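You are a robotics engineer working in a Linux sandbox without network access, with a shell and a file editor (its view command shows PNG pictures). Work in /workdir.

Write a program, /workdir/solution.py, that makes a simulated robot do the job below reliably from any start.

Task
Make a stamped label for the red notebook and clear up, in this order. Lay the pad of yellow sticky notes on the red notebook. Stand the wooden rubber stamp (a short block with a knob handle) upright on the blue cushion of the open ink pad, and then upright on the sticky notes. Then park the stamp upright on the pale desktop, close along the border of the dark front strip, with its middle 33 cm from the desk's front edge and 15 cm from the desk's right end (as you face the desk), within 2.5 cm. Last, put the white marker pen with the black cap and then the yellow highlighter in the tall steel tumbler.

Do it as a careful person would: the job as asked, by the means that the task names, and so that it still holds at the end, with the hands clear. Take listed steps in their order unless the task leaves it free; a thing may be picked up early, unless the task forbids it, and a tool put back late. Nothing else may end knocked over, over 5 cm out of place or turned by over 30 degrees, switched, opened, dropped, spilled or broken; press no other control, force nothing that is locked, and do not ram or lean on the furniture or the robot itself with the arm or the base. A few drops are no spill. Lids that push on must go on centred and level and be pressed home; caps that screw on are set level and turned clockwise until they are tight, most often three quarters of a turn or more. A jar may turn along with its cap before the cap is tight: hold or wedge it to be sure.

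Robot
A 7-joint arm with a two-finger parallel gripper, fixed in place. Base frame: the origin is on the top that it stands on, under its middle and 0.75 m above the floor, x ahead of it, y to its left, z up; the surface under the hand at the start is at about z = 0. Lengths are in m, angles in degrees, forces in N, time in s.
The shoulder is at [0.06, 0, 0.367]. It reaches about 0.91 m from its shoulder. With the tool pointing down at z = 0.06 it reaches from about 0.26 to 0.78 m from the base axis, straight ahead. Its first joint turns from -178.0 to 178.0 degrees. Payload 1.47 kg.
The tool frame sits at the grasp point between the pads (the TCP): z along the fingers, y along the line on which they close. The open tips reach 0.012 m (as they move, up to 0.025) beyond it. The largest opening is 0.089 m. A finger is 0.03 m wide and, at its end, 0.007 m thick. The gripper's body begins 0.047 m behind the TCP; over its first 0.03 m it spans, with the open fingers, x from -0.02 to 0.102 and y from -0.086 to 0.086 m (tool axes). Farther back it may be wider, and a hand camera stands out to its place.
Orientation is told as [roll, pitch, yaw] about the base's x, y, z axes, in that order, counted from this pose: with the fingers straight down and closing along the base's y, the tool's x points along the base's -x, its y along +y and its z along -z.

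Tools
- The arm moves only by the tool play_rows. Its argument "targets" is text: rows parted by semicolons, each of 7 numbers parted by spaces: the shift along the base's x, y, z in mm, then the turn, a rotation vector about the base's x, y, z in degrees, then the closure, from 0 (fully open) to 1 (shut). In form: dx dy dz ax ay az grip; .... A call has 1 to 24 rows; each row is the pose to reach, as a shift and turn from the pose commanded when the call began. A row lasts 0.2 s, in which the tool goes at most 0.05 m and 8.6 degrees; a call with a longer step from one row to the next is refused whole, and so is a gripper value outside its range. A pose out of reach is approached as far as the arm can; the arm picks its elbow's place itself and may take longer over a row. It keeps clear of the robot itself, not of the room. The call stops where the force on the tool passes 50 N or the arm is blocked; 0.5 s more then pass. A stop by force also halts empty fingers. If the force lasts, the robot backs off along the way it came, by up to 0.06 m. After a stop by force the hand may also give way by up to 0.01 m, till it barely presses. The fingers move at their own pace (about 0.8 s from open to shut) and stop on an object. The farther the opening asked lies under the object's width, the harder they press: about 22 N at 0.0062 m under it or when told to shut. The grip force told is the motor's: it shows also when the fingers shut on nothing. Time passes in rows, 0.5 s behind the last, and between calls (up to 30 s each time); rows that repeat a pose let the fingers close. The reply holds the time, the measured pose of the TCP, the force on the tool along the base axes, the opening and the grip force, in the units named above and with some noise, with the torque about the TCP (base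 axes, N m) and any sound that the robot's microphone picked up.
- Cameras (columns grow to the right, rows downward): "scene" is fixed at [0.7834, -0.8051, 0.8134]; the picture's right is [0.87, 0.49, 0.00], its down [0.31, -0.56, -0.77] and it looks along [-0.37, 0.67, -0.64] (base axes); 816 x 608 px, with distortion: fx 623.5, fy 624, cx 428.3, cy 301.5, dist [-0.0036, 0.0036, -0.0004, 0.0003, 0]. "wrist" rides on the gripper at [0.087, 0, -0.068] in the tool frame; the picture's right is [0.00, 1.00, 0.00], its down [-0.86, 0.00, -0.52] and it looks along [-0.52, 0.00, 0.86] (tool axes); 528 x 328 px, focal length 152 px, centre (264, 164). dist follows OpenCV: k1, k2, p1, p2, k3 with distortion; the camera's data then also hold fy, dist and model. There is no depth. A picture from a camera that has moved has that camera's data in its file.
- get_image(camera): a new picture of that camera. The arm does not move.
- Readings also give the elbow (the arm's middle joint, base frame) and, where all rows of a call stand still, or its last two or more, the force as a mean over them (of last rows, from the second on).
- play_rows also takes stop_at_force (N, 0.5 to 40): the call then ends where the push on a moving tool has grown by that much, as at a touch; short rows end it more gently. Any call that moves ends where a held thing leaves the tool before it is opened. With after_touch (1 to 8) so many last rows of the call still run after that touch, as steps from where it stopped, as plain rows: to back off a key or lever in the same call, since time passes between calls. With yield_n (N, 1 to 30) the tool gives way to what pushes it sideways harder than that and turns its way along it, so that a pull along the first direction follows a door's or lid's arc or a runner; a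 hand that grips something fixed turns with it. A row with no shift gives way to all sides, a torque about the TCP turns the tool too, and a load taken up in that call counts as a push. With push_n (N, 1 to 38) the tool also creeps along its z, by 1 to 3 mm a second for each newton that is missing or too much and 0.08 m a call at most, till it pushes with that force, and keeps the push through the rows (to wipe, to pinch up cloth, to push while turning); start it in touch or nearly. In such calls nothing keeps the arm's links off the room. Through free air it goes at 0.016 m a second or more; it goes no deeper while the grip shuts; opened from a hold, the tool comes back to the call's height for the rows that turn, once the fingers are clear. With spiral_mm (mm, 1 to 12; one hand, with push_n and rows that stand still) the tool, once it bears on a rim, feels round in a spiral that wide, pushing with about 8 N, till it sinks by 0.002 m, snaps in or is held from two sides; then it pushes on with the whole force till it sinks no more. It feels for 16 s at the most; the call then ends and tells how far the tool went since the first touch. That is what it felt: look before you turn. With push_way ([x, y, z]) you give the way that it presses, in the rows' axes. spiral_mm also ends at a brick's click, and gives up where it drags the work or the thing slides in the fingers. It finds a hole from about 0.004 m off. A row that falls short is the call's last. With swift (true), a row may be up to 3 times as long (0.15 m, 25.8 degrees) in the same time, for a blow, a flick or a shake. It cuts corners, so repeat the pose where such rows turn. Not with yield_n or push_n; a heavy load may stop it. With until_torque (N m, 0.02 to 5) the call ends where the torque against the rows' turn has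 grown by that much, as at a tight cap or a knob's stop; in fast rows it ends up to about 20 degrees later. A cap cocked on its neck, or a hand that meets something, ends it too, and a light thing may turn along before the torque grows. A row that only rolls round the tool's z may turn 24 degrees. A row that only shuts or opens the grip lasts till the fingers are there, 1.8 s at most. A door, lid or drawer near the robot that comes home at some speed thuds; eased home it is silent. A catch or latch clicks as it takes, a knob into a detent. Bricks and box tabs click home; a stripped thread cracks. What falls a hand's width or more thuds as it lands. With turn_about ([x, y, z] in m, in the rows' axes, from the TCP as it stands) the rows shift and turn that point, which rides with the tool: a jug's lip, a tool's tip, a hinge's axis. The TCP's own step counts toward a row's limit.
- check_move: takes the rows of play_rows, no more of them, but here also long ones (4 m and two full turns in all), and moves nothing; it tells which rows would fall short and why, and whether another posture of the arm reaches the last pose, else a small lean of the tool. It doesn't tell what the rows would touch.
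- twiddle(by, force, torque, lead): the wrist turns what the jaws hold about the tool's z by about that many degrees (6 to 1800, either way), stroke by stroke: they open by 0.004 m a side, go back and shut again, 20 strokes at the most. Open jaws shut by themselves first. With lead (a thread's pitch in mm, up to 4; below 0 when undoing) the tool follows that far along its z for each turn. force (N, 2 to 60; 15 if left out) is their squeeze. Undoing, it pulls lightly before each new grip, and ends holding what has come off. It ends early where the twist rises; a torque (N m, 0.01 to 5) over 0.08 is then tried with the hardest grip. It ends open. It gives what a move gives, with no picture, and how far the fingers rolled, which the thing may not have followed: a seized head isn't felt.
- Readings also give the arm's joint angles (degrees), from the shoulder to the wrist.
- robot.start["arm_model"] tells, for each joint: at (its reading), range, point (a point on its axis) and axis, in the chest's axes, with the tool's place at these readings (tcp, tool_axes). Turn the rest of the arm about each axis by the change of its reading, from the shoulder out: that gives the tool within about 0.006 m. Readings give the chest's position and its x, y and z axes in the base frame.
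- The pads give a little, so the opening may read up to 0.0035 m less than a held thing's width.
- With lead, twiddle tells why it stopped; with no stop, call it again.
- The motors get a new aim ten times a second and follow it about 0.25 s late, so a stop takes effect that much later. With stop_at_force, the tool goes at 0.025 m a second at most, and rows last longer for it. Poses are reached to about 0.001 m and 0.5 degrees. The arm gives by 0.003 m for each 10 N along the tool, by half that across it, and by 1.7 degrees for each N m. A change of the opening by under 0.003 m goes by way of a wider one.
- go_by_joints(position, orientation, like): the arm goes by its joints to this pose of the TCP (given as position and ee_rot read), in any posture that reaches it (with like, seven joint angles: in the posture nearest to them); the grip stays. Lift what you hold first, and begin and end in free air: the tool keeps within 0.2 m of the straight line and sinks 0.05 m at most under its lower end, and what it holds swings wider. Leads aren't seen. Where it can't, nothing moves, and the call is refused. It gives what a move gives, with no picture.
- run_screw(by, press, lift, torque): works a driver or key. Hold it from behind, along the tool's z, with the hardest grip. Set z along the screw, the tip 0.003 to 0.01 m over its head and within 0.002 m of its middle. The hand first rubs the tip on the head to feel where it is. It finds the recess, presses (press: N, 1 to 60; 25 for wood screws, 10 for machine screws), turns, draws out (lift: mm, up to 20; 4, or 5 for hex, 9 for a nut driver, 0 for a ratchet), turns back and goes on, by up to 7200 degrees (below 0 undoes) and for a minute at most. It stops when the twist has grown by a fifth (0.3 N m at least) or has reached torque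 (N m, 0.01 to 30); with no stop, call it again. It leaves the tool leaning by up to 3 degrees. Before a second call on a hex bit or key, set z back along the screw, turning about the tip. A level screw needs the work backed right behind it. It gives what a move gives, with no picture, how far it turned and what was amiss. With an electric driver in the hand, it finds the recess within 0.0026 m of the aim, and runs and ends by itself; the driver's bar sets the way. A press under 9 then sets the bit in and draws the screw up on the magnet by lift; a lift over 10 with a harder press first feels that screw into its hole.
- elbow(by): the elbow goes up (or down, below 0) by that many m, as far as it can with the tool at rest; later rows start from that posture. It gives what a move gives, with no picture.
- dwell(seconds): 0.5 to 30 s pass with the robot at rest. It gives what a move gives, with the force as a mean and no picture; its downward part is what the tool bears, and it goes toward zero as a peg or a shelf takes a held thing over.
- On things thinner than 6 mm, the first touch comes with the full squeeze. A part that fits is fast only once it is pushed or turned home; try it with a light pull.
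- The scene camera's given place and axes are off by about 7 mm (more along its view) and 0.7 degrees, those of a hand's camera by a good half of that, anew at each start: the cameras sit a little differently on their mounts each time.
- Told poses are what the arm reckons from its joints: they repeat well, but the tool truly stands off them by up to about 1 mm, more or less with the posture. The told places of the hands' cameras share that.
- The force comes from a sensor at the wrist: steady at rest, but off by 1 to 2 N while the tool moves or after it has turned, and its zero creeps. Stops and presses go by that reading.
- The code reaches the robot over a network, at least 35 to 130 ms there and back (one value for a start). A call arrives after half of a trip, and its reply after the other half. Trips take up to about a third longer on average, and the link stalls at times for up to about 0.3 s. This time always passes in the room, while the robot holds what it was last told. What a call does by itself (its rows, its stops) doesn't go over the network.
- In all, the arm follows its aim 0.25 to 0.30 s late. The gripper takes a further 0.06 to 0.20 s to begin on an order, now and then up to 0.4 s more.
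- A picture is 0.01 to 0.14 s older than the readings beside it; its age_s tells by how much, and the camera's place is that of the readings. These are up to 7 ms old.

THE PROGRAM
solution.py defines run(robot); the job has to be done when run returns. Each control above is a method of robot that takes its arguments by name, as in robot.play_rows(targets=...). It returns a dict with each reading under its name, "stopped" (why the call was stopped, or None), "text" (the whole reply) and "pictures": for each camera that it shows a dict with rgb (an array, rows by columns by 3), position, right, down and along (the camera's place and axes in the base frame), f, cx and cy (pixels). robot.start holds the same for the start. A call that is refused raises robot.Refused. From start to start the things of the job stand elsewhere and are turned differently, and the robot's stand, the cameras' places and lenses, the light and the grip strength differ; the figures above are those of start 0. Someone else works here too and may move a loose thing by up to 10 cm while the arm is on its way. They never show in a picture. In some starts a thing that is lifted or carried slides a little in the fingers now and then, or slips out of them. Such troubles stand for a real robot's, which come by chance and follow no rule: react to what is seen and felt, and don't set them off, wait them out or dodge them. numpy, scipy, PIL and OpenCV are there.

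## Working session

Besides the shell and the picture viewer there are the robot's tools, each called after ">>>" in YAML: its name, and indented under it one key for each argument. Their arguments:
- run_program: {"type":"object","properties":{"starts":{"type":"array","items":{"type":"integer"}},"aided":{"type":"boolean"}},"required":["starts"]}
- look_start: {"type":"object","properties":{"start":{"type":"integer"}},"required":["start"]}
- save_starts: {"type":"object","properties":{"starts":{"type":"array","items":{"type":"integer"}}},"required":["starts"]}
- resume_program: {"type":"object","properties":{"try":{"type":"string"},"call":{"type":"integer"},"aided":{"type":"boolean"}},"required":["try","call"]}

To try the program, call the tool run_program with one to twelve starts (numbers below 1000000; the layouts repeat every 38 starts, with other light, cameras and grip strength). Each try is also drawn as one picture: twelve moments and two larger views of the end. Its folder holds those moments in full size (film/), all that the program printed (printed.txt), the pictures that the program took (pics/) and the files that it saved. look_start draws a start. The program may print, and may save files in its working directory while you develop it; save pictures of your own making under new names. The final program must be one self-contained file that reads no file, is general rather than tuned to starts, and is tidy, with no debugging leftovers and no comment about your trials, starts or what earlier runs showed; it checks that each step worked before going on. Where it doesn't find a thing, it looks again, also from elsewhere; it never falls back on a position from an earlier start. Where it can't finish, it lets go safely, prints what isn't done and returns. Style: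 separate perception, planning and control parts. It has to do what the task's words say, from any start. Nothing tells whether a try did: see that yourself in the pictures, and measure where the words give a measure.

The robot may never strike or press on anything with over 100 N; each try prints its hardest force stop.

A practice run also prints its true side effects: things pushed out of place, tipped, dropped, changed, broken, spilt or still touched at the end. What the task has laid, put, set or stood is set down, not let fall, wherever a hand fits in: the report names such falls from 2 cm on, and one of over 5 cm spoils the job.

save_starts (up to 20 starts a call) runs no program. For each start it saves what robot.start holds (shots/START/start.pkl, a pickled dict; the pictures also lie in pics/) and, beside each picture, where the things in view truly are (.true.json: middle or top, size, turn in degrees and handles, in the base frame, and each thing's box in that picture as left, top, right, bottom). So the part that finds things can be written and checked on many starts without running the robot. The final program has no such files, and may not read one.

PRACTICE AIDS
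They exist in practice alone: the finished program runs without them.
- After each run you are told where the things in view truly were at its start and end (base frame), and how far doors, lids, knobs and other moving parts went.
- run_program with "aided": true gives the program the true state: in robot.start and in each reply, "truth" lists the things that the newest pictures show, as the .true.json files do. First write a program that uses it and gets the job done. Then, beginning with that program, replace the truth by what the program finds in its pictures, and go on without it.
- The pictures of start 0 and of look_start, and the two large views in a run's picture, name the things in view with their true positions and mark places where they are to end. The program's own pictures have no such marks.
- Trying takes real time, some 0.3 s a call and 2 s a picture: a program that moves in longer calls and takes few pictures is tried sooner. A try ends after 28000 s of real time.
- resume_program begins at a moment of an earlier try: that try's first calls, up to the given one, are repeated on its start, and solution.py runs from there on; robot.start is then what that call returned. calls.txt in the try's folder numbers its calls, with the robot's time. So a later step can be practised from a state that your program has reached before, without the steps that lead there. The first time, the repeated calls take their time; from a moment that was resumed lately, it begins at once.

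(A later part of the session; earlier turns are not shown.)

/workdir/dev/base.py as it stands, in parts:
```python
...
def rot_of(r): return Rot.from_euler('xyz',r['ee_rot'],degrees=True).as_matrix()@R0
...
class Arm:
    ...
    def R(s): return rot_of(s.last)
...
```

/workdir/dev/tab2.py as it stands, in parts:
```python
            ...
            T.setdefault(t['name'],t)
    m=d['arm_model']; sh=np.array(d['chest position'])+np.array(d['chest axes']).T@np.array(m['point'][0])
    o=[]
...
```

View /workdir/dev/v2.jpg

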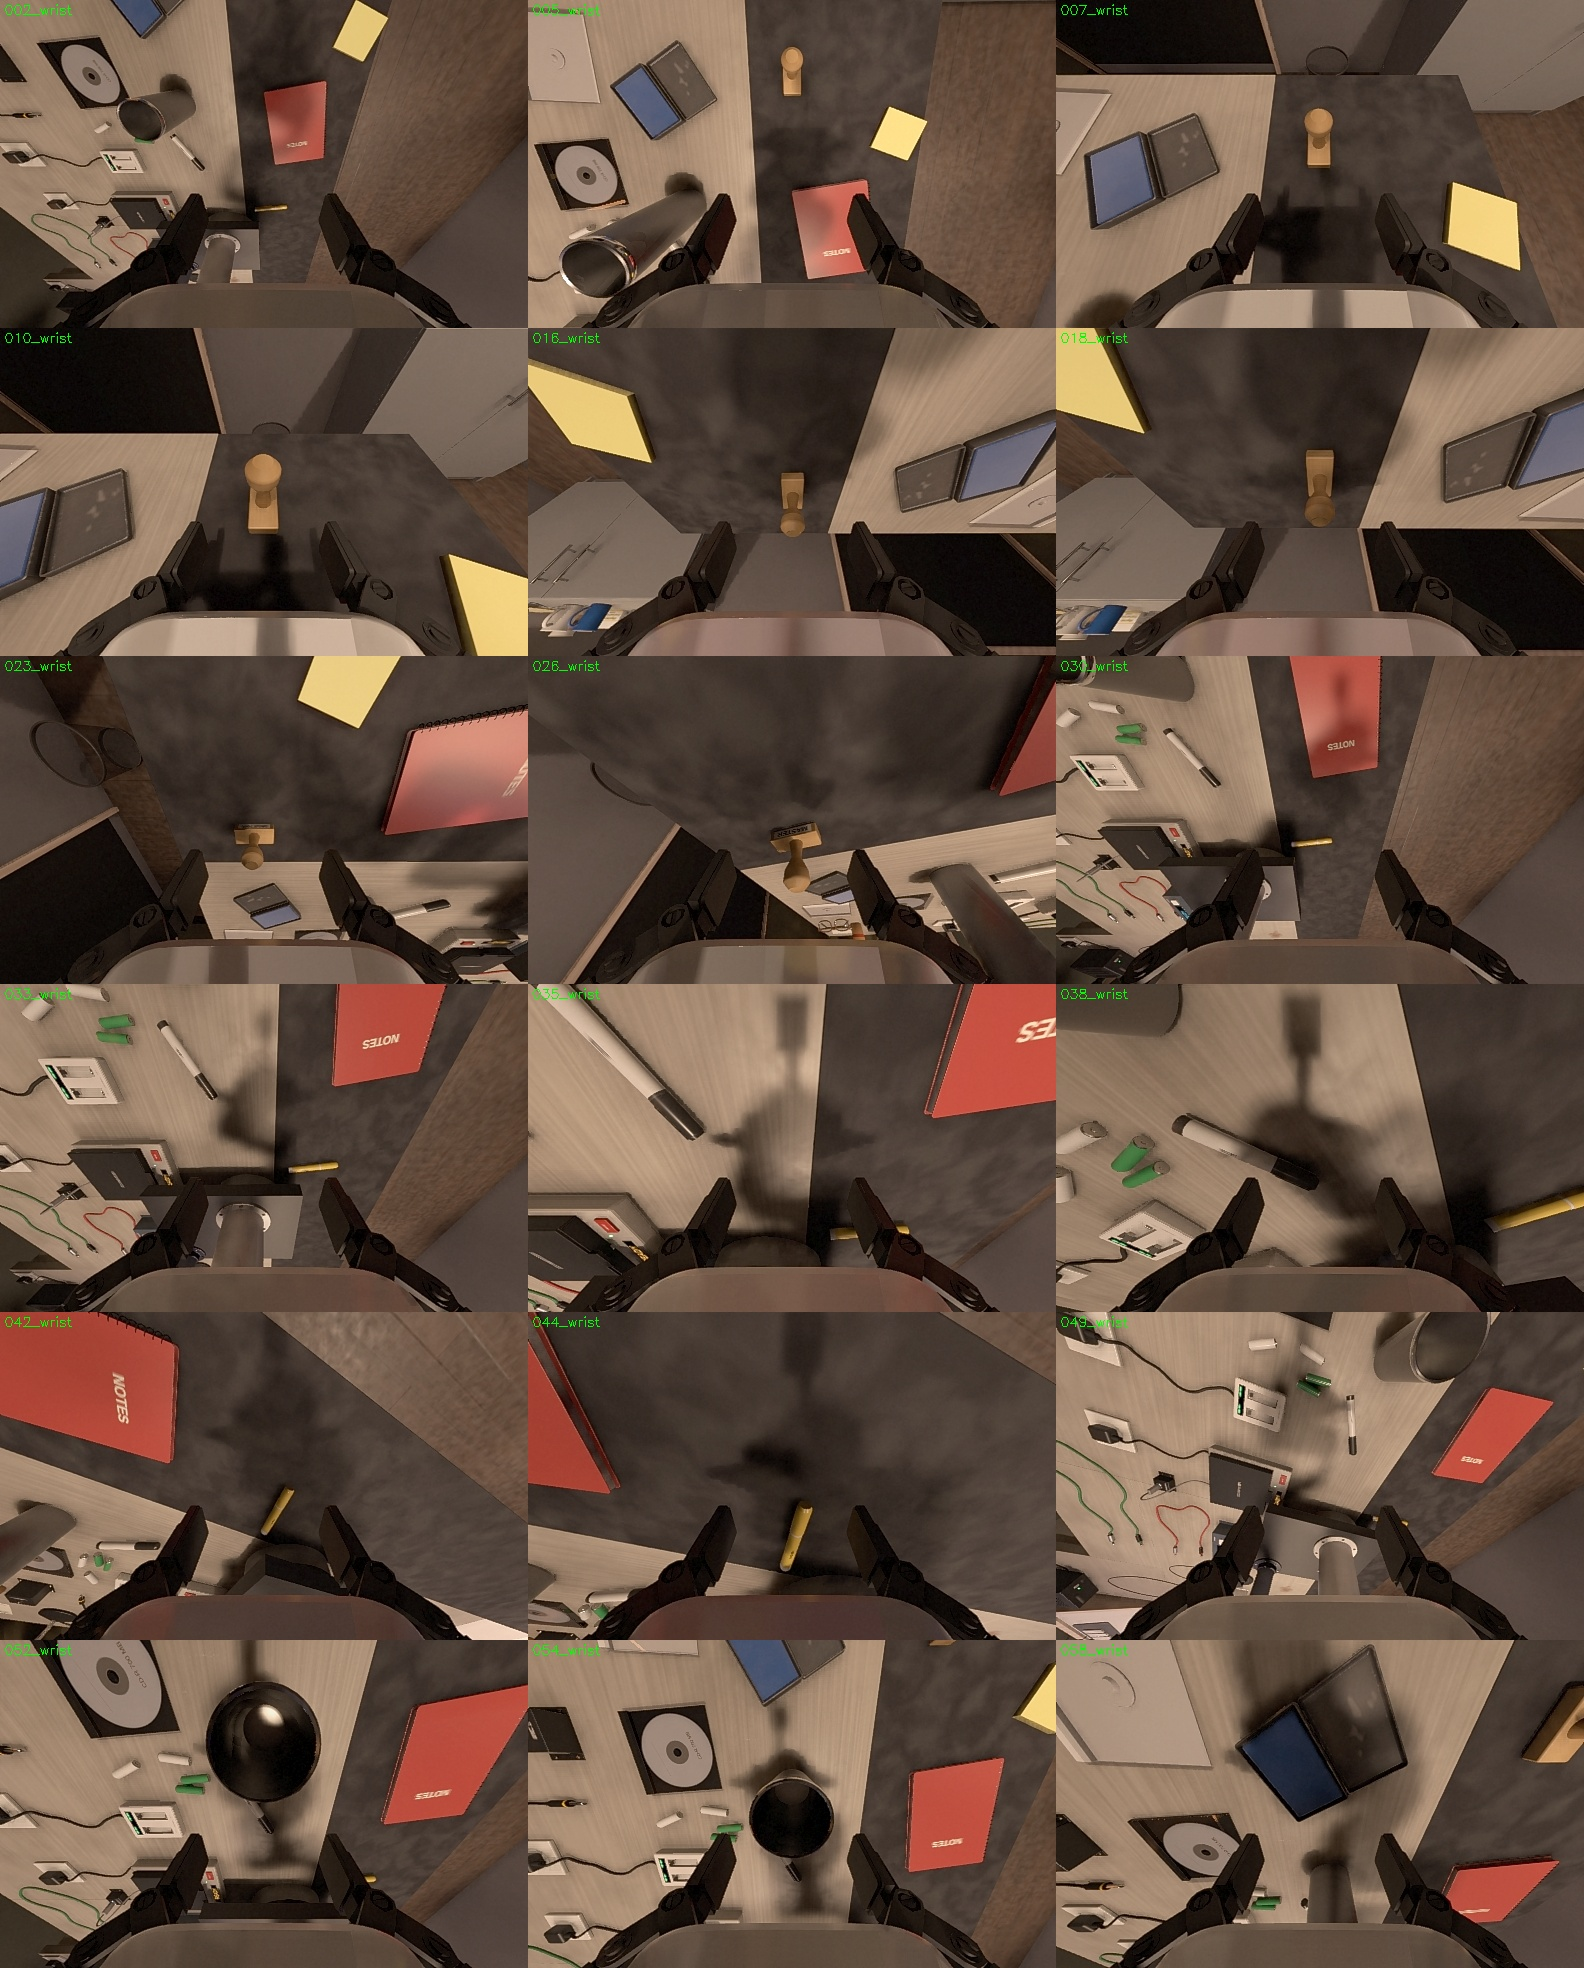

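View /workdir/dev/v.jpg

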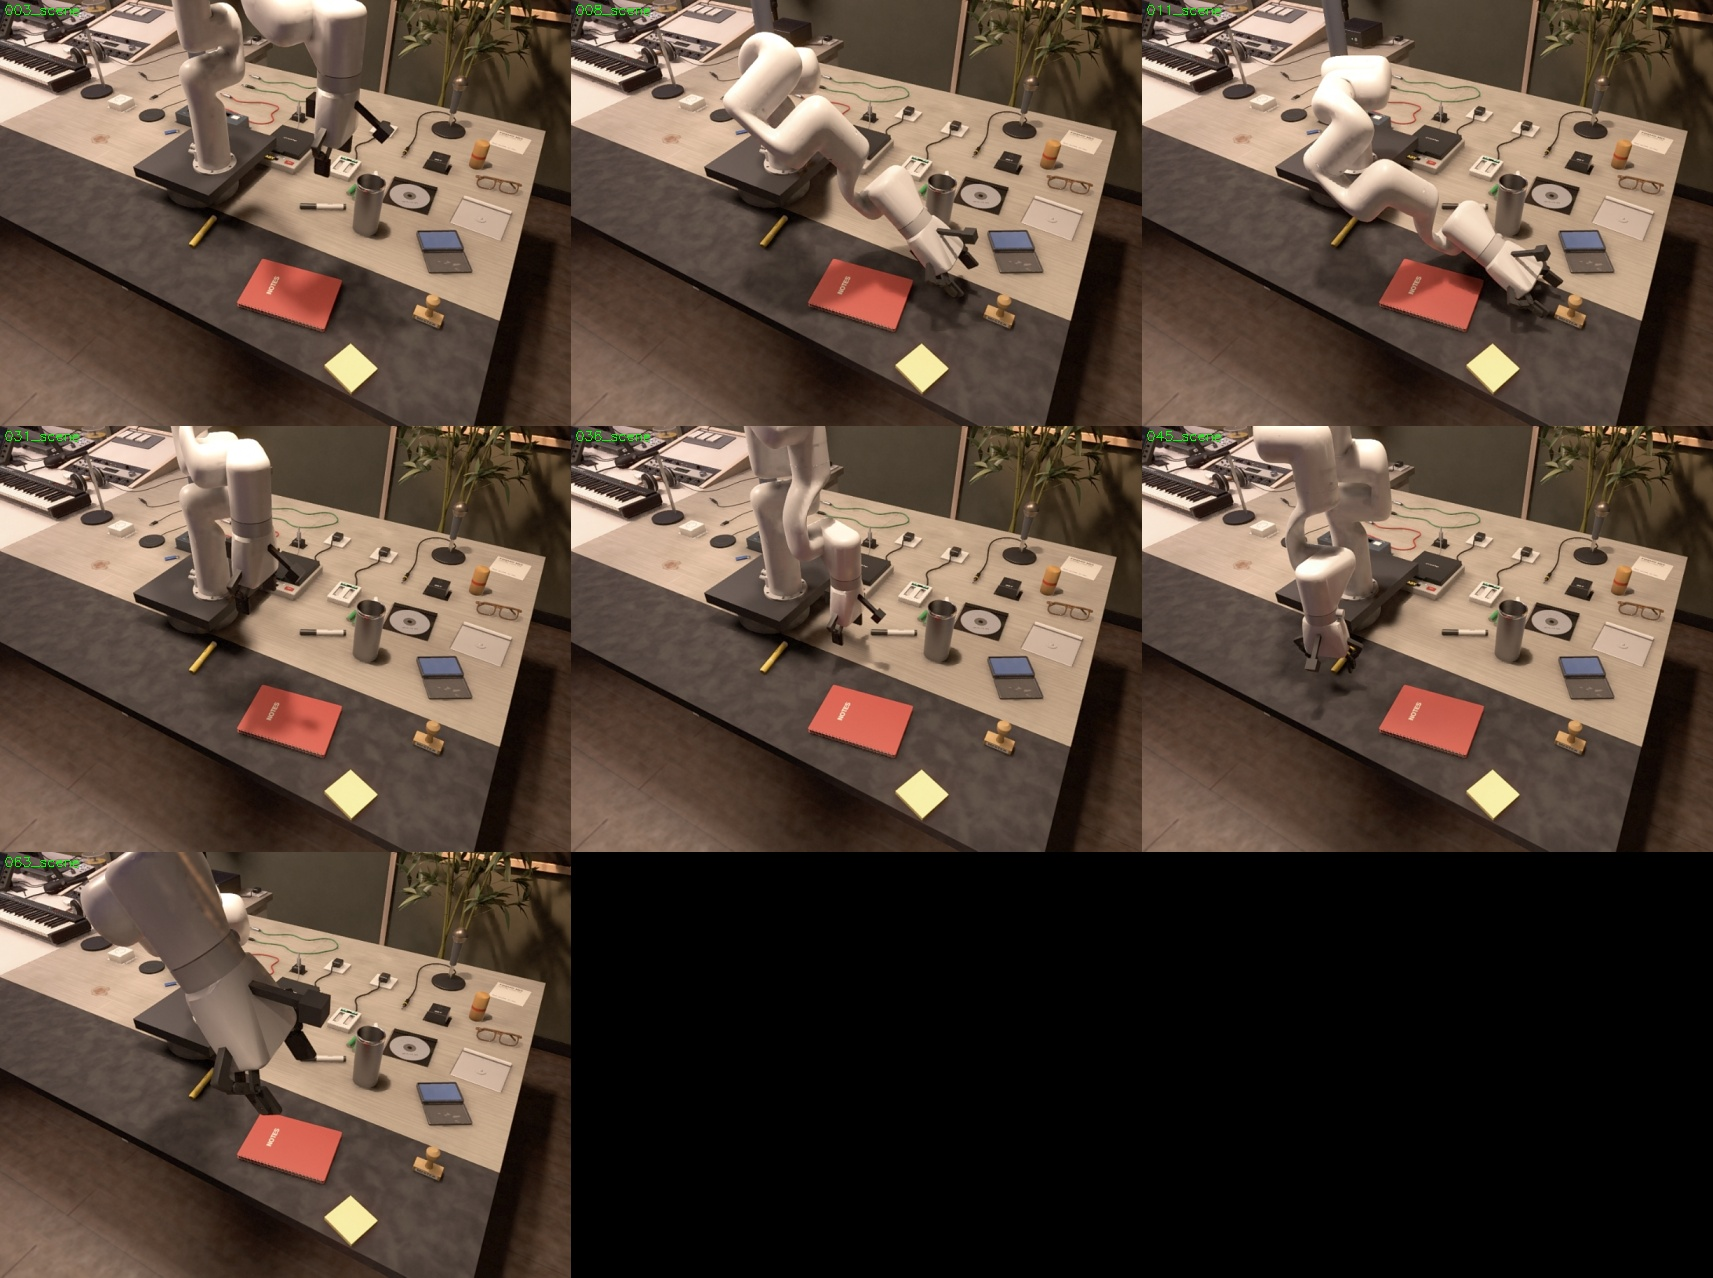

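```bash
cd /workdir; cat > dev/cam0.py <<'E'
import numpy as np,cv2,json,pickle
def proj(c,P):
    d=np.asarray(P,float)-c['position']; x=d@c['right']; y=d@c['down']; z=d@c['along']
    return np.stack([c['f']*x/z+c['cx'],c.get('fy',c['f'])*y/z+c['cy']],-1)
def truth(s):
    T={}
    for c in ('scene','wrist'):
        for t in json.load(open(f'/workdir/shots/{s}/pics/000_{c}.true.json'))['things']:
            T.setdefault(t['name'],t)
    return T
def start(s): return pickle.load(open(f'/workdir/shots/{s}/start.pkl','rb'))
def ortho(c,x0,x1,y0,y1,z,res):
    X,Y=np.meshgrid(np.arange(x0,x1,res),np.arange(y1,y0,-res))
    u=proj(c,np.stack([X,Y,0*X+z],-1)).astype(np.float32)
    return cv2.remap(c['rgb'],u[...,0],u[...,1],cv2.INTER_LINEAR)
E
python3 - <<'E'
import sys; sys.path.insert(0,'/workdir/dev')
from cam0 import *
import collections
S=collections.defaultdict(list)
for s in range(40):
    d=start(s);T=truth(s); a=np.radians(T['rubber stamp']['yaw']); Q=np.array([[np.cos(a),-np.sin(a),0],[np.sin(a),np.cos(a),0],[0,0,1]])
    for cn in ('scene','wrist'):
        c=d['pictures'][cn]; im=c['rgb'].astype(float)
        def samp(P):
            u=np.round(proj(c,np.array(P))).astype(int).reshape(-1,2); ok=(u[:,0]>=0)&(u[:,0]<im.shape[1])&(u[:,1]>=0)&(u[:,1]<im.shape[0]); u=u[ok]
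            return np.median(im[u[:,1],u[:,0]],0) if len(u) else np.full(3,np.nan)
        pale=samp([Q@[x,y,0] for x in np.arange(.3,.85,.02) for y in np.arange(-.06,.1,.02)])
        dark=samp([Q@[x,y,0] for x in np.arange(.3,.85,.02) for y in np.arange(-.37,-.12,.02)])
        S[cn,'pale'].append(pale); S[cn,'dark'].append(dark)
        for n in ('sticky notes','notebook','ink pad','rubber stamp','highlighter'):
            S[cn,n].append(samp([np.array(T[n].get('centre') or T[n]['top'])+([0,0,.02] if n=='rubber stamp' else 0)+[i*.002,j*.002,0] for i in(-1,0,1) for j in (-1,0,1)]))
np.set_printoptions(precision=2,suppress=True,linewidth=150)
for (cn,n),v in S.items():
    v=np.array(v)+1; p=np.array(S[cn,'pale'])+1
    L=np.log(v); f=np.stack([L[:,0]-L[:,1],L[:,1]-L[:,2],L[:,1]],1); Lp=np.log(p); fp=np.stack([Lp[:,0]-Lp[:,1],Lp[:,1]-Lp[:,2],Lp[:,1]],1)
    pc=lambda f:' '.join(str(np.nanpercentile(f[:,k],[3,25,50,75,97])) for k in range(3))
    print(cn,n[:7],np.nanmedian(v,0),'abs' if n=='pale' else 'rel',pc(f if n=='pale' else f-fp))
E
python3 - <<'E'
import cv2,numpy as np
ims=[cv2.imread(f'/workdir/shots/{s}/pics/000_wrist.png') for s in (1,3,6,9,14,19,22,28,37)]
cv2.imwrite('/workdir/dev/v.jpg',np.vstack([np.hstack(ims[k:k+3]) for k in (0,3,6)]))
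E
```

```text
scene pale [139.5 107.5  82. ] abs [0.21 0.24 0.26 0.28 0.36] [0.14 0.26 0.27 0.29 0.32] [4.35 4.58 4.68 4.84 4.95]
scene dark [47.5 36.  29.5] rel [-0.07  0.    0.01  0.03  0.04] [-0.11 -0.09 -0.08 -0.06  0.03] [-1.24 -1.15 -1.12 -1.06 -0.83]
scene sticky  [230.5 193.   97.5] rel [-0.23 -0.16 -0.07 -0.03 -0.01] [0.18 0.28 0.43 0.48 0.62] [0.46 0.53 0.57 0.62 0.89]
scene noteboo [172.   60.5  46. ] rel [0.34 0.71 0.82 0.93 1.08] [-0.05 -0.02 -0.    0.03  0.16] [-1.21 -0.75 -0.62 -0.43 -0.22]
scene ink pad [59.  66.5 89. ] rel [-0.57 -0.46 -0.38 -0.33 -0.22] [-0.69 -0.64 -0.6  -0.55 -0.43] [-0.79 -0.63 -0.51 -0.39 -0.14]
scene rubber  [110.  67.  34.] rel [-0.02  0.14  0.18  0.24  0.4 ] [-0.05  0.31  0.39  0.57  0.97] [-1.45 -1.1  -0.41 -0.    0.2 ]
scene highlig [122.   87.   47.5] rel [-0.03  0.02  0.06  0.13  0.31] [-0.07  0.06  0.53  0.91  1.75] [-2.07 -1.17 -0.15  0.21  0.59]
wrist pale [144.75 111.25  84.75] abs [0.23 0.25 0.27 0.28 0.32] [0.18 0.26 0.27 0.28 0.31] [4.36 4.56 4.71 4.76 4.88]
wrist dark [47.25 35.5  29.  ] rel [-0.02  0.01  0.02  0.03  0.07] [-0.1  -0.08 -0.07 -0.05  0.03] [-1.24 -1.17 -1.14 -1.08 -0.95]
wrist sticky  [236.  193.   91.5] rel [-0.14 -0.09 -0.07 -0.04  0.07] [0.17 0.39 0.44 0.49 0.6 ] [-1.8   0.52  0.56  0.61  0.66]
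wrist noteboo [170.  49.  36.] rel [0.75 0.93 0.98 1.01 1.07] [-0.03  0.02  0.04  0.06  0.16] [-1.11 -0.84 -0.79 -0.7  -0.5 ]
wrist ink pad [59.  65.5 89. ] rel [-0.49 -0.41 -0.36 -0.29 -0.  ] [-0.64 -0.6  -0.57 -0.52 -0.11] [-1.59 -0.56 -0.48 -0.41 -0.24]
wrist rubber  [145.  95.  55.] rel [0.09 0.14 0.16 0.21 0.29] [0.12 0.26 0.32 0.37 0.91] [-1.93 -0.31 -0.11  0.06  0.26]
wrist highlig [173.5 125.5  45.5] rel [0.01 0.05 0.07 0.1  0.32] [0.37 0.61 0.76 0.9  1.41] [-1.52 -0.25  0.23  0.35  0.45]
```

View /workdir/dev/v.jpg

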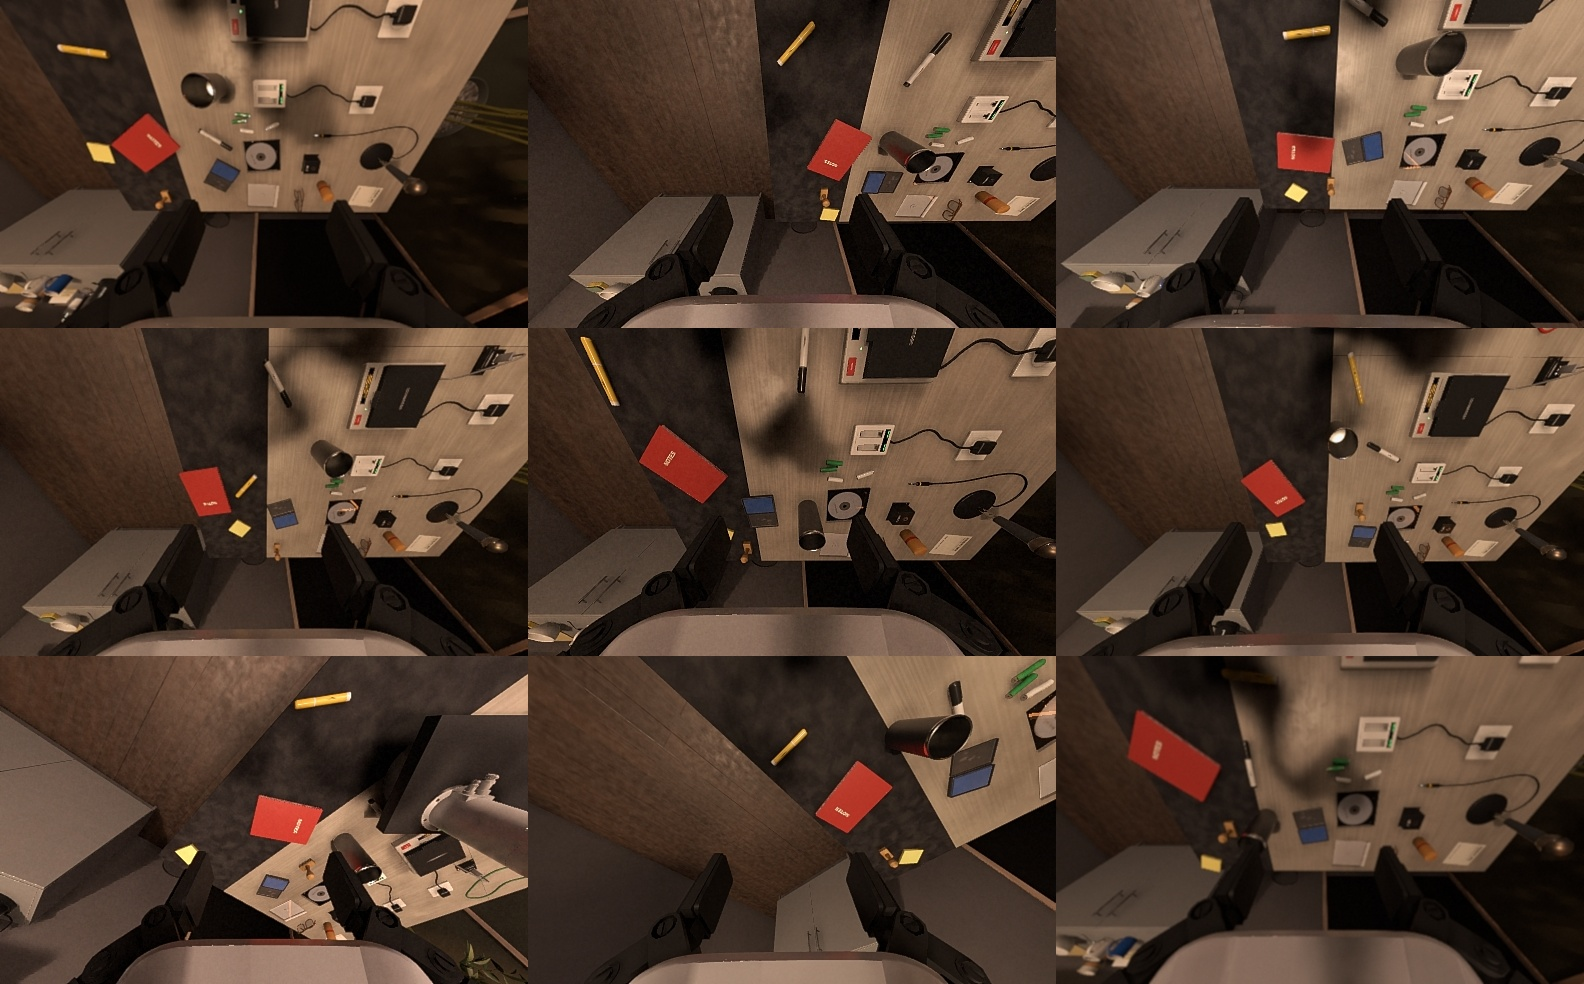

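```bash
cd /workdir; python3 - <<'E'
import sys; sys.path.insert(0,'/workdir/dev')
from cam0 import *; from base import *
np.set_printoptions(precision=3,suppress=True,linewidth=150)
for s in range(40):
    d=start(s); c=d['pictures']['wrist']; R=rot_of(d)
    a=R.T@c['along']
    print(s,R.T@(c['position']-d['position']),'%.1f %.1f'%(np.degrees(np.arctan2(-a[0],a[2])),np.degrees(a[1])),(R.T@c['right'])[[0,2]],c.get('dist'),end=' | ' if s%2==0 else '\n')
E
```

```text
0 [ 0.087  0.001 -0.069] 31.1 -0.1 [-0.     0.002] None | 1 [ 0.086 -0.001 -0.068] 31.2 0.0 [0. 0.] None
2 [ 0.087  0.    -0.068] 31.2 -0.0 [0. 0.] None | 3 [ 0.087  0.001 -0.069] 31.1 0.0 [0.001 0.001] None
4 [ 0.086  0.001 -0.069] 31.1 0.1 [ 0.002 -0.001] None | 5 [ 0.087 -0.001 -0.069] 31.1 -0.0 [-0.001 -0.   ] None
6 [ 0.087 -0.001 -0.068] 31.2 0.0 [ 0.001 -0.   ] None | 7 [ 0.087  0.    -0.069] 31.2 0.1 [ 0.    -0.001] None
8 [ 0.087  0.001 -0.068] 31.2 -0.0 [-0.002 -0.   ] None | 9 [ 0.086  0.001 -0.069] 31.0 0.1 [-0.    -0.003] None
10 [ 0.087 -0.001 -0.068] 31.2 0.1 [ 0.    -0.002] None | 11 [ 0.087 -0.    -0.068] 31.2 -0.0 [0.    0.001] None
12 [ 0.087 -0.001 -0.068] 31.3 0.0 [ 0.    -0.001] None | 13 [ 0.087 -0.001 -0.069] 31.2 -0.1 [0.001 0.002] None
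14 [ 0.087 -0.001 -0.068] 31.2 0.0 [0.001 0.001] None | 15 [ 0.086 -0.001 -0.068] 31.2 0.0 [0.001 0.   ] None
16 [ 0.086  0.001 -0.069] 31.1 -0.0 [0.001 0.001] None | 17 [ 0.086  0.    -0.068] 31.1 0.0 [-0.001 -0.001] None
18 [ 0.086 -0.    -0.068] 31.2 -0.1 [-0.     0.001] None | 19 [ 0.087  0.001 -0.068] 31.0 -0.1 [-0.002 -0.   ] None
20 [ 0.087  0.001 -0.068] 31.1 0.1 [ 0.002 -0.   ] None | 21 [ 0.087 -0.    -0.068] 31.2 0.0 [-0.001 -0.   ] None
22 [ 0.086  0.    -0.069] 31.2 0.1 [-0.    -0.001] None | 23 [ 0.087  0.001 -0.068] 31.1 -0.0 [-0.     0.001] None
24 [ 0.086  0.    -0.068] 31.0 0.0 [0.001 0.   ] None | 25 [ 0.086  0.    -0.068] 31.1 -0.0 [-0.001  0.   ] None
26 [ 0.087 -0.001 -0.069] 31.1 -0.0 [-0.001  0.001] None | 27 [ 0.086 -0.001 -0.068] 31.0 -0.0 [0.001 0.001] None
28 [ 0.086  0.    -0.068] 31.1 -0.0 [-0.001  0.001] None | 29 [ 0.087 -0.    -0.068] 31.2 0.0 [-0. -0.] None
30 [ 0.086 -0.001 -0.069] 31.0 0.0 [ 0.001 -0.   ] None | 31 [ 0.086  0.001 -0.069] 31.2 0.0 [ 0. -0.] None
32 [ 0.086 -0.    -0.068] 31.2 0.0 [-0.001 -0.001] None | 33 [ 0.087 -0.001 -0.068] 31.2 0.1 [ 0.    -0.001] None
34 [ 0.087 -0.001 -0.068] 31.2 0.0 [0.001 0.   ] None | 35 [ 0.086 -0.001 -0.068] 31.1 0.0 [0.001 0.   ] None
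36 [ 0.086 -0.001 -0.068] 31.1 0.1 [ 0.002 -0.001] None | 37 [ 0.087 -0.001 -0.068] 31.1 0.1 [ 0.001 -0.002] None
38 [ 0.087  0.    -0.068] 31.1 -0.0 [-0.     0.001] None | 39 [ 0.087 -0.    -0.068] 31.1 0.0 [ 0.001 -0.   ] None
```

```bash
cd /workdir; python3 - <<'E'
import sys; sys.path.insert(0,'/workdir/dev')
from cam0 import *; from base import *
out=[]
for s in (0,1,6,37):
    d=start(s); c=d['pictures']['wrist']; R=rot_of(d)
    m=(255*(c['rgb'][...,::-1]/255.)**.5).astype(np.uint8); m=cv2.resize(m,None,fx=3,fy=3,interpolation=cv2.INTER_CUBIC)
    for sg in (1,-1):
        P=np.array([[.015,.0445*sg,-.02],[.015,.0445*sg,.012],[-.015,.0445*sg,.012],[-.015,.0445*sg,-.02]])@R.T+d['position']
        cv2.polylines(m,[np.int32((proj(c,P)+.5)*3-.5)],False,(0,255,0),1)
    out.append(m[170*3:,130*3:400*3])
cv2.imwrite('dev/v.jpg',np.vstack([np.hstack(out[:2]),np.hstack(out[2:])]))
E
```

```text
(no output)
```

View /workdir/dev/v.jpg

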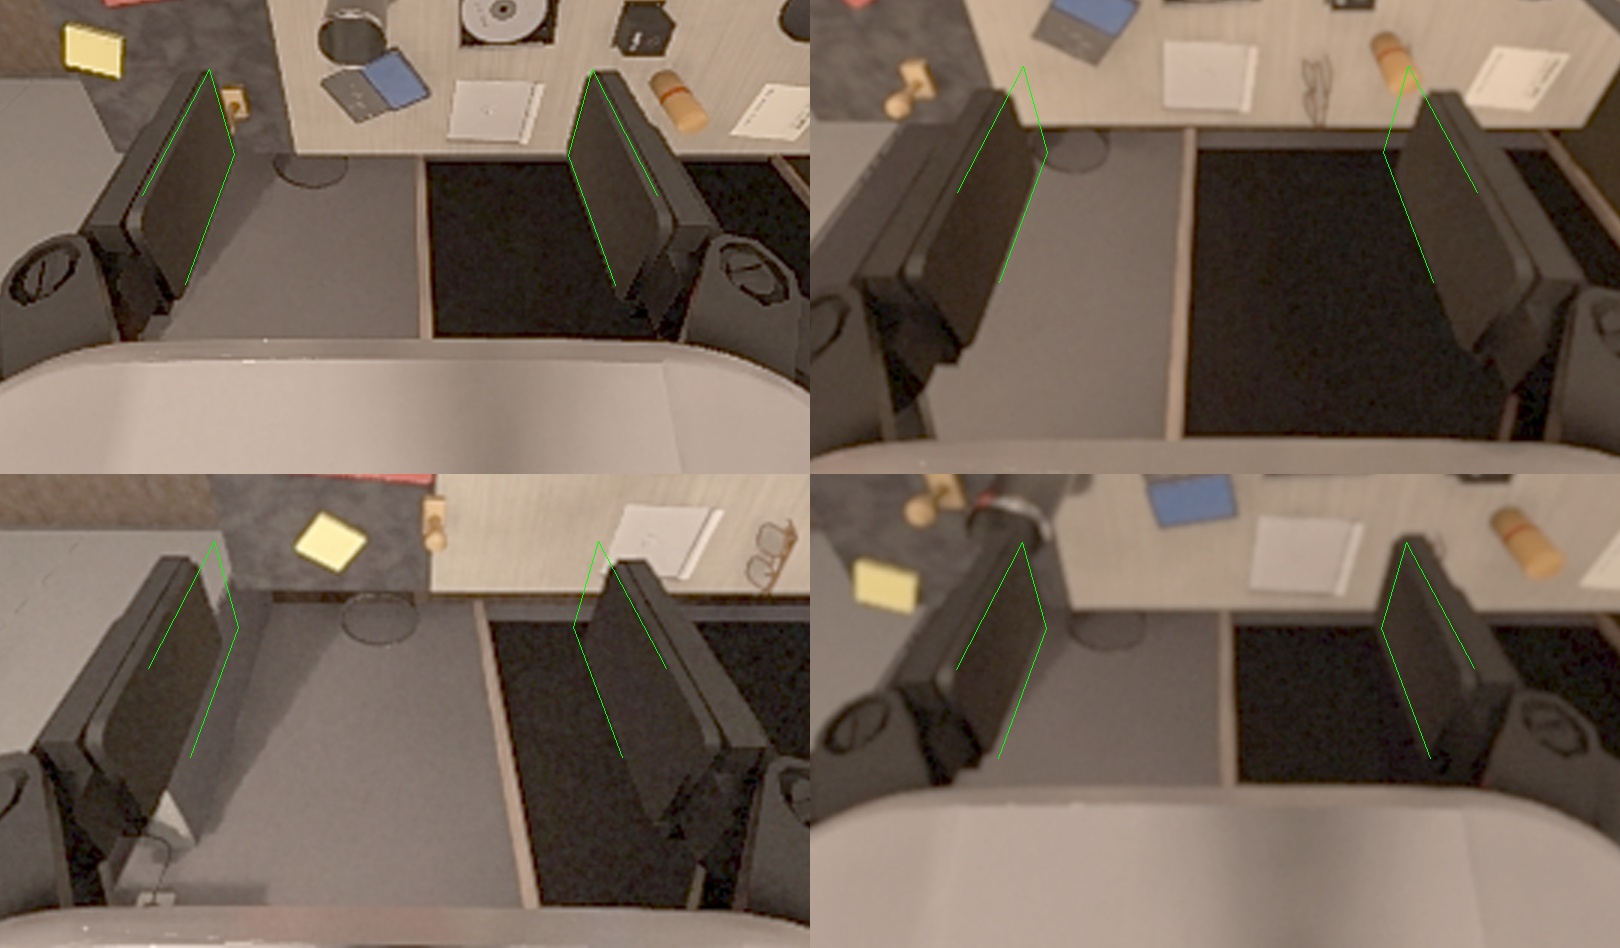

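```bash
mkdir -p /workdir/src; cd /workdir; cat > src/a_head.py <<'E'
"""Stamp a label for the red notebook and clear up the desk.

The file has five parts: geometry (poses and the arm's kinematics), perception
(pictures to poses of things), planning (grasps, postures and paths), control
(calls to the robot) and the job itself. Lengths are in metres and angles in
radians, except where the robot's interface asks for other units.
"""
import itertools
from dataclasses import dataclass

import cv2
import numpy as np
from scipy import ndimage
from scipy.optimize import least_squares, minimize
from scipy.spatial.transform import Rotation

deg = np.radians
X, Y, Z = np.eye(3)


class Trouble(Exception):
    """A step didn't work; the caller may look again and retry."""


# =============================================================================
# Geometry
# =============================================================================

def unit(v):
    v = np.asarray(v, float)
    return v / np.maximum(np.linalg.norm(v, axis=-1, keepdims=True), 1e-12)


def dot(a, b):
    return np.einsum("...i,...i->...", a, b)


def wrap(angle, period=2 * np.pi):
    return (angle + period / 2) % period - period / 2


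def heading(angle):
    """Level unit vector(s) at an angle from the x axis."""
    return np.stack([np.cos(angle), np.sin(angle), np.zeros_like(angle, float)], -1)


def bearing(v):
    return np.arctan2(v[..., 1], v[..., 0])


def pose(place=(0, 0, 0), axes=None):
    matrix = np.eye(4)
    matrix[:3, 3] = place
    if axes is not None:
        matrix[:3, :3] = axes
    return matrix


def turn(axis, angle):
    """Pose that turns about an axis through the origin."""
    return pose(axes=Rotation.from_rotvec(np.asarray(axis, float) * angle).as_matrix())


def level_pose(x, y, z, yaw):
    return pose((x, y, z)) @ turn(Z, yaw)


def yaw_of(matrix):
    return bearing(matrix[..., :3, 0])


def shifted(matrix, shift):
    moved = np.array(matrix, float)
    moved[..., :3, 3] += shift
    return moved


def apply(matrix, points):
    """Points (n, 3) carried by one pose or by a stack of poses."""
    return points @ np.swapaxes(matrix[..., :3, :3], -1, -2) + matrix[..., None, :3, 3]


def pose_gap(a, b):
    """Distance and angle between two poses."""
    angle = Rotation.from_matrix(a[:3, :3] @ b[:3, :3].T).magnitude()
    return np.linalg.norm(a[:3, 3] - b[:3, 3]), angle


def tool_pose(place, azimuth, tilt=0.0, roll=0.0):
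    """Tool pointing down, tilted towards an azimuth with the camera on top, then rolled."""
    down = pose(axes=np.diag([1.0, -1.0, -1.0]))
    return pose(place) @ turn(Z, azimuth) @ turn(Y, -tilt) @ down @ turn(Z, roll)


class Arm:
    """Forward and inverse kinematics, with joints signed as the robot reads them."""

    UPPER, UPPER_OFFSET = 0.293, 0.0525
    FORE, FORE_OFFSET = 0.3425, 0.0775
    HAND, HAND_OFFSET = 0.247, 0.076
    LEAST_BEND = deg(4)
    WRIST_ANGLES = deg(np.arange(0, 360, 2.0))

    def __init__(self, start):
        model = start["arm_model"]
        self.shoulder = np.add(start["chest position"], model["point"][0])
        self.limits = deg(model["range"])
        self.links = [
            pose(offset) @ turn(X, deg(twist)) for offset, twist in (
                (self.shoulder, 0), ((0, 0, 0), -90), ((0, -self.UPPER, 0), 90),
                ((self.UPPER_OFFSET, 0, 0), 90), ((self.FORE_OFFSET, -self.FORE, 0), 90),
                ((0, 0, 0), 90), ((self.HAND_OFFSET, self.HAND, 0), -90))]

    def frames(self, joints):
        """Poses (..., 7, 4, 4) of the links; the last one is the tool's."""
        angles = np.array(joints, float)
        angles[..., 3] = np.pi - angles[..., 3]
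        spins = np.zeros(angles.shape + (4, 4))
        spins[..., 0, 0] = spins[..., 1, 1] = np.cos(angles)
        spins[..., 1, 0] = np.sin(angles)
        spins[..., 0, 1] = -spins[..., 1, 0]
        spins[..., 2, 2] = spins[..., 3, 3] = 1
        frames, frame = [], np.eye(4)
        for k, link in enumerate(self.links):
            frame = frame @ link @ spins[..., k, :, :]
            frames.append(frame)
        return np.stack(frames, -3)

    def tool(self, joints):
        return self.frames(joints)[..., 6, :, :]

    def outward(self, place):
        """Azimuth of a place as seen from the shoulder."""
        return bearing(np.asarray(place) - self.shoulder)

    def _triangle(self, wrist):
        """Line from shoulder to wrist, its normals, and the two links' angles to it."""
        upper = np.hypot(self.UPPER, self.UPPER_OFFSET)
        fore = np.hypot(self.FORE, self.FORE_OFFSET)
        span = np.linalg.norm(wrist - self.shoulder, axis=-1)
        line = (wrist - self.shoulder) / span[..., None]
        up = unit(Z - line * line[..., 2:])
        at_shoulder = np.arccos((upper ** 2 + span ** 2 - fore ** 2) / (2 * upper * span))
        at_wrist = np.arccos((fore ** 2 + span ** 2 - upper ** 2) / (2 * fore * span))
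        at_wrist[at_shoulder + at_wrist < self.LEAST_BEND] = np.nan
        return (line, up, np.cross(line, up),
                at_shoulder + np.arctan2(self.UPPER_OFFSET, self.UPPER),
                at_wrist + np.arctan2(self.FORE_OFFSET, self.FORE))

    @np.errstate(invalid="ignore")
    def postures(self, tools, swivels=None):
        """Joint angles (n, m, 7) and elbow swivels (n, m) for n tool poses; nan where none.

        The last joint's angle is swept. With swivels, only the postures nearest
        to these elbow angles are kept, for either way round of the wrist.
        """
        x, y, z, place = (tools[:, None, :3, k] for k in range(4))
        last = np.broadcast_to(np.tile(self.WRIST_ANGLES, 2), (len(tools), 2 * len(self.WRIST_ANGLES)))
        side = np.broadcast_to(np.repeat([1.0, -1.0], len(self.WRIST_ANGLES)), last.shape)

        def solve():
            offset = np.cos(last)[..., None] * x - np.sin(last)[..., None] * y
            axis6 = np.cross(offset, z)
            triangle = self._triangle(place - self.HAND * z - self.HAND_OFFSET * offset)
            line, up, across, _, fore_angle = triangle
            a, b = dot(up, axis6), dot(across, axis6)
            spread = np.arccos(dot(line, axis6) / np.tan(fore_angle) / np.hypot(a, b))
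            return axis6, triangle, wrap(np.arctan2(b, a) + side * spread)

        axis6, (line, up, across, upper_angle, fore_angle), swivel = solve()
        if swivels is not None:
            picks = [np.argmin(np.where((side == way) & ~np.isnan(swivel), abs(swivel - want), 9), 1)
                     for way in (1, -1) for want in swivels]
            last, side = (np.take_along_axis(v, np.stack(picks, 1), 1) for v in (last, side))
            axis6, (line, up, across, upper_angle, fore_angle), swivel = solve()

        bulge = np.cos(swivel)[..., None] * up + np.sin(swivel)[..., None] * across
        axis3 = np.cos(upper_angle)[..., None] * line + np.sin(upper_angle)[..., None] * bulge
        axis5 = np.cos(fore_angle)[..., None] * line - np.sin(fore_angle)[..., None] * bulge
        axis4 = np.cross(bulge, line)
        axis2 = unit(np.cross(Z, axis3))
        axis2 = np.where(dot(axis2, axis4)[..., None] < 0, -axis2, axis2)

        def between(a, b, axis):
            return np.arctan2(dot(np.cross(a, b), axis), dot(a, b))

        joints = np.stack([
            between(Y, axis2, Z), between(Z, axis3, axis2), between(axis2, axis4, axis3),
            upper_angle + fore_angle, between(axis4, axis6, axis5), between(axis5, z, axis6),
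            wrap(last)], -1)
        joints[~(self.leeway(joints) > 0)] = np.nan
        return joints, swivel

    def leeway(self, joints):
        """Smallest angle that is left to any joint's end."""
        return np.minimum(joints - self.limits[:, 0], self.limits[:, 1] - joints).min(-1)
E
cat > dev/t1.py <<'E'
exec(open('/workdir/src/a_head.py').read())
import pickle,time
np.set_printoptions(precision=2,suppress=True,linewidth=150)
d=pickle.load(open('/workdir/shots/0/start.pkl','rb')); A=Arm(d)
print(A.tool(deg(d['joint angles']))[:3,3],d['position'])
rng=np.random.default_rng(0)
T=np.array([tool_pose([rng.uniform(.2,.85),rng.uniform(-.4,.2),rng.uniform(0,.3)],rng.uniform(-3,3),rng.uniform(0,1),rng.uniform(-3,3)) for _ in range(1000)])
t=time.time(); q,s=A.postures(T,deg([0,-30,30])); print(time.time()-t)
err=np.abs(A.tool(q)-T[:,None]).max((-1,-2)); print(np.nanmax(err),np.isnan(err).mean(0))
print(np.degrees(q[0]),np.degrees(s[0]))
q,s=A.postures(tool_pose([.5,-.15,.35],0)[None],deg([0,-30,30])); print(np.degrees(q[0]),np.degrees(s[0]))
E
python3 dev/t1.py
```

```text
[0.3  0.12 0.47] [0.2984, 0.1166, 0.4693]
0.22831392288208008
2.1094237467877974e-15 [0.21 0.23 0.23 0.34 0.29 0.28]
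[[nan nan nan nan nan nan nan]
 [nan nan nan nan nan nan nan]
 [nan nan nan nan nan nan nan]
 [nan nan nan nan nan nan nan]
 [nan nan nan nan nan nan nan]
 [nan nan nan nan nan nan nan]] [nan nan nan nan nan nan]
[[  10.82   -1.97  -29.25  115.06   -1.05   66.67  -18.  ]
 [-111.34  -26.25   81.09  113.75   27.24   72.63  -40.  ]
 [  73.5   -25.77  -81.13  113.79  -26.78   72.42    2.  ]
 [    nan     nan     nan     nan     nan     nan     nan]
 [  10.65   37.21  -52.36   74.91 -151.03  -81.42  140.  ]
 [    nan     nan     nan     nan     nan     nan     nan]] [  1.12 -30.37  29.81   1.19 -31.4   30.85]
```

```bash
cd /workdir; cat > dev/t2.py <<'E'
exec(open('/workdir/src/a_head.py').read())
import pickle,sys; sys.path.insert(0,'/workdir/dev')
from cam0 import proj,start
A=Arm(start(0))
# (link index, a, b, radius) capsules in link frames
CAPS=[(0,(0,0,-.25),(0,0,0),.05),(1,(0,0,-.0),(0,0,.075),.048),(1,(0,0,.075),(0,-.07,.075),.045),(1,(0,-.07,.075),(0,-.15,0),.045),(1,(0,-.15,0),(0,-.21,0),.044),
(2,(0,0,-.08),(.0525,0,0),.044),(3,(0,0,-.01),(0,0,.07),.044),(3,(0,0,.07),(.0775,-.07,.06),.04),(3,(.0775,-.07,.06),(.0775,-.14,0),.04),(4,(0,0,-.2),(0,0,-.13),.039),
(4,(0,0,-.13),(0,.06,-.07),.03),(4,(0,.06,-.07),(0,.06,0),.028),(5,(0,0,-.03),(0,0,.03),.04),(5,(0,0,0),(.076,0,0),.038),(6,(0,0,-.26),(0,0,-.15),.039)]
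out=[]
L=[r for f in ('005_start0','004_start0') for r in pickle.load(open(f'runs/{f}/log.pkl','rb')) if 'scene' in r['pictures']]
for r,box in ((L[1],(200,20,620,430)),(L[2],(200,20,620,430)),(L[4],(150,0,570,410)),(L[7],(100,0,520,410)),(start(19),(396,0,816,410)),(start(11),(0,0,420,410))):
    c=r['pictures']['scene']; F=A.frames(deg(r['joint angles']))
    m=(255*(c['rgb'][...,::-1]/255.)**.7).astype(np.uint8); k=1.5; m=cv2.resize(m,None,fx=k,fy=k)
    for l,a,b,rad in CAPS:
        P=apply(F[l],np.array([a,b])); u=proj(c,P)*k; rr=rad*c['f']*k/((P-c['position'])@c['along'])
        pts=np.vstack([u[i]+rr[i]*heading(np.linspace(0,6.28,30))[:,:2] for i in (0,1)])
        cv2.polylines(m,[cv2.convexHull(np.int32(pts))],True,[(0,255,0),(255,0,0),(0,0,255)][l%3],1)
    out.append(m[int(box[1]*k):int(box[3]*k),int(box[0]*k):int(box[2]*k)][:615,:630])
cv2.imwrite('dev/v.jpg',np.vstack([np.hstack(out[:3]),np.hstack(out[3:])]))
E
python3 dev/t2.py
```

```text
Traceback (most recent call last):
  File "/workdir/dev/t2.py", line 12, in <module>
    c=r['pictures']['scene']; F=A.frames(deg(r['joint angles']))
                                             ~^^^^^^^^^^^^^^^^
KeyError: 'joint angles'
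```

View /workdir/dev/v.jpg

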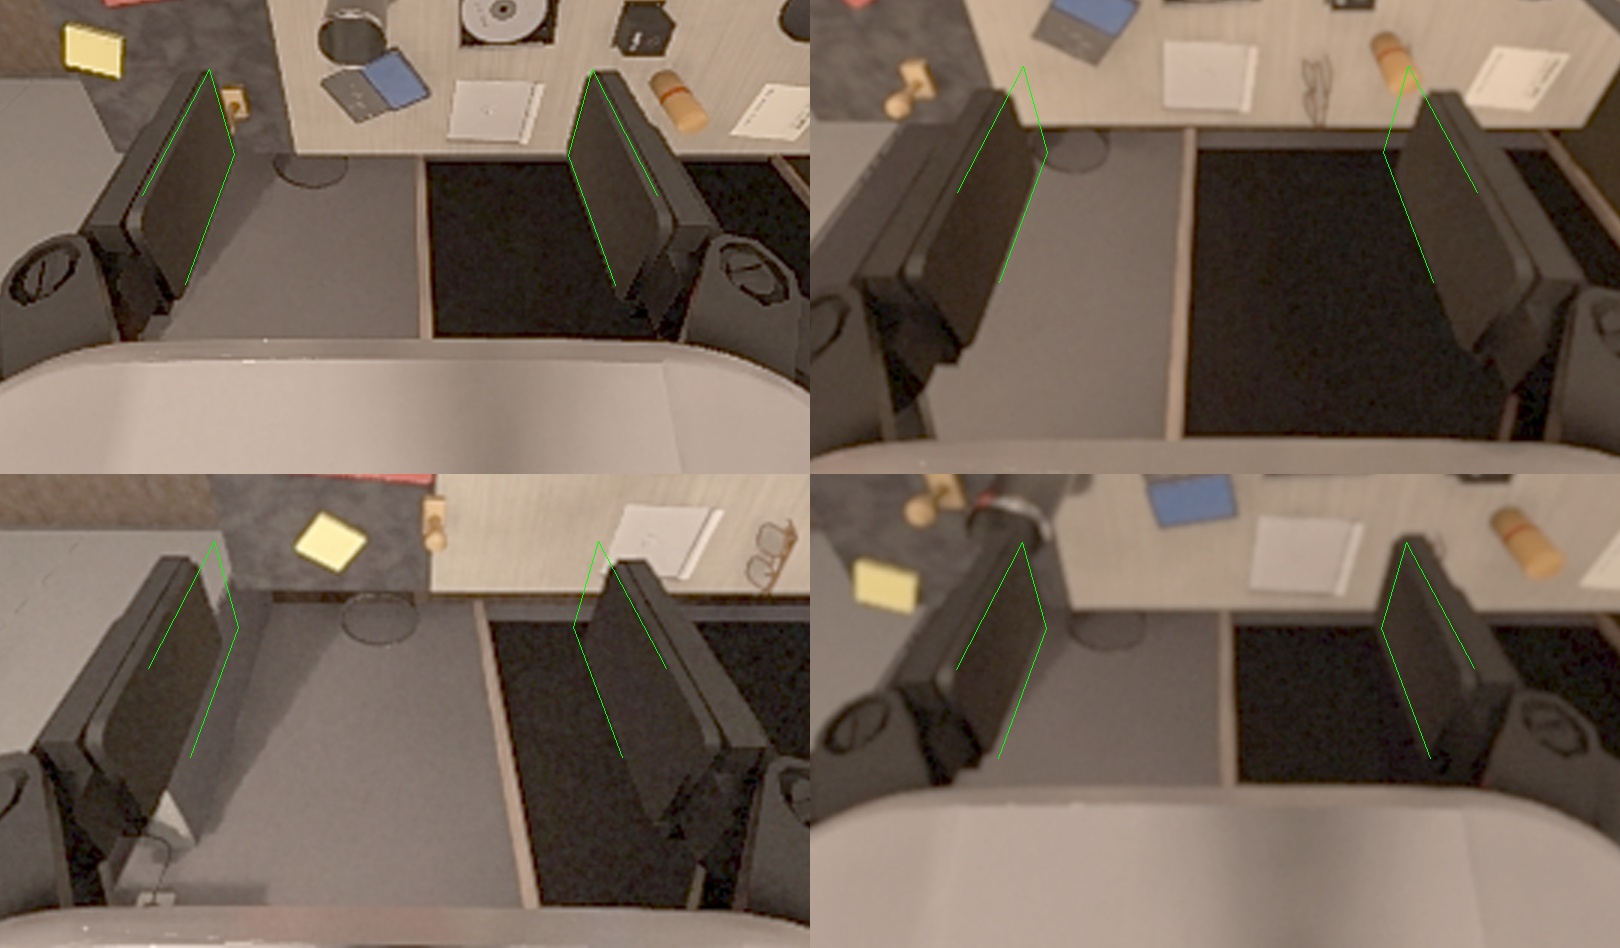

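```bash
cd /workdir; python3 - <<'E'
import pickle
L=pickle.load(open('runs/005_start0/log.pkl','rb')); print(L[0].keys(), L[0]['text'])
s=open('dev/t2.py').read()
s=s.replace("for r,box in","""for i,q in ((1,[-56.2, 60.7, 44.0, 122.3, 7.4, -36.1, -53.0]),(2,[-57.9, 84.3, 45.8, 107.7, -16.1, -45.4, -52.6]),(4,[-37.1, 0.4, 25.0, 173.1, -1.2, 6.8, -11.0]),(7,[107.2, -102.5, -31.2, 104.1, -90.3, 149.6, -175.2])): L[i]['joint angles']=q
for r,box in""")
open('dev/t2.py','w').write(s)
E
python3 dev/t2.py && echo ok
```

```text
dict_keys(['stopped', 'text', 'taken', 'pictures']) taken
ok
```

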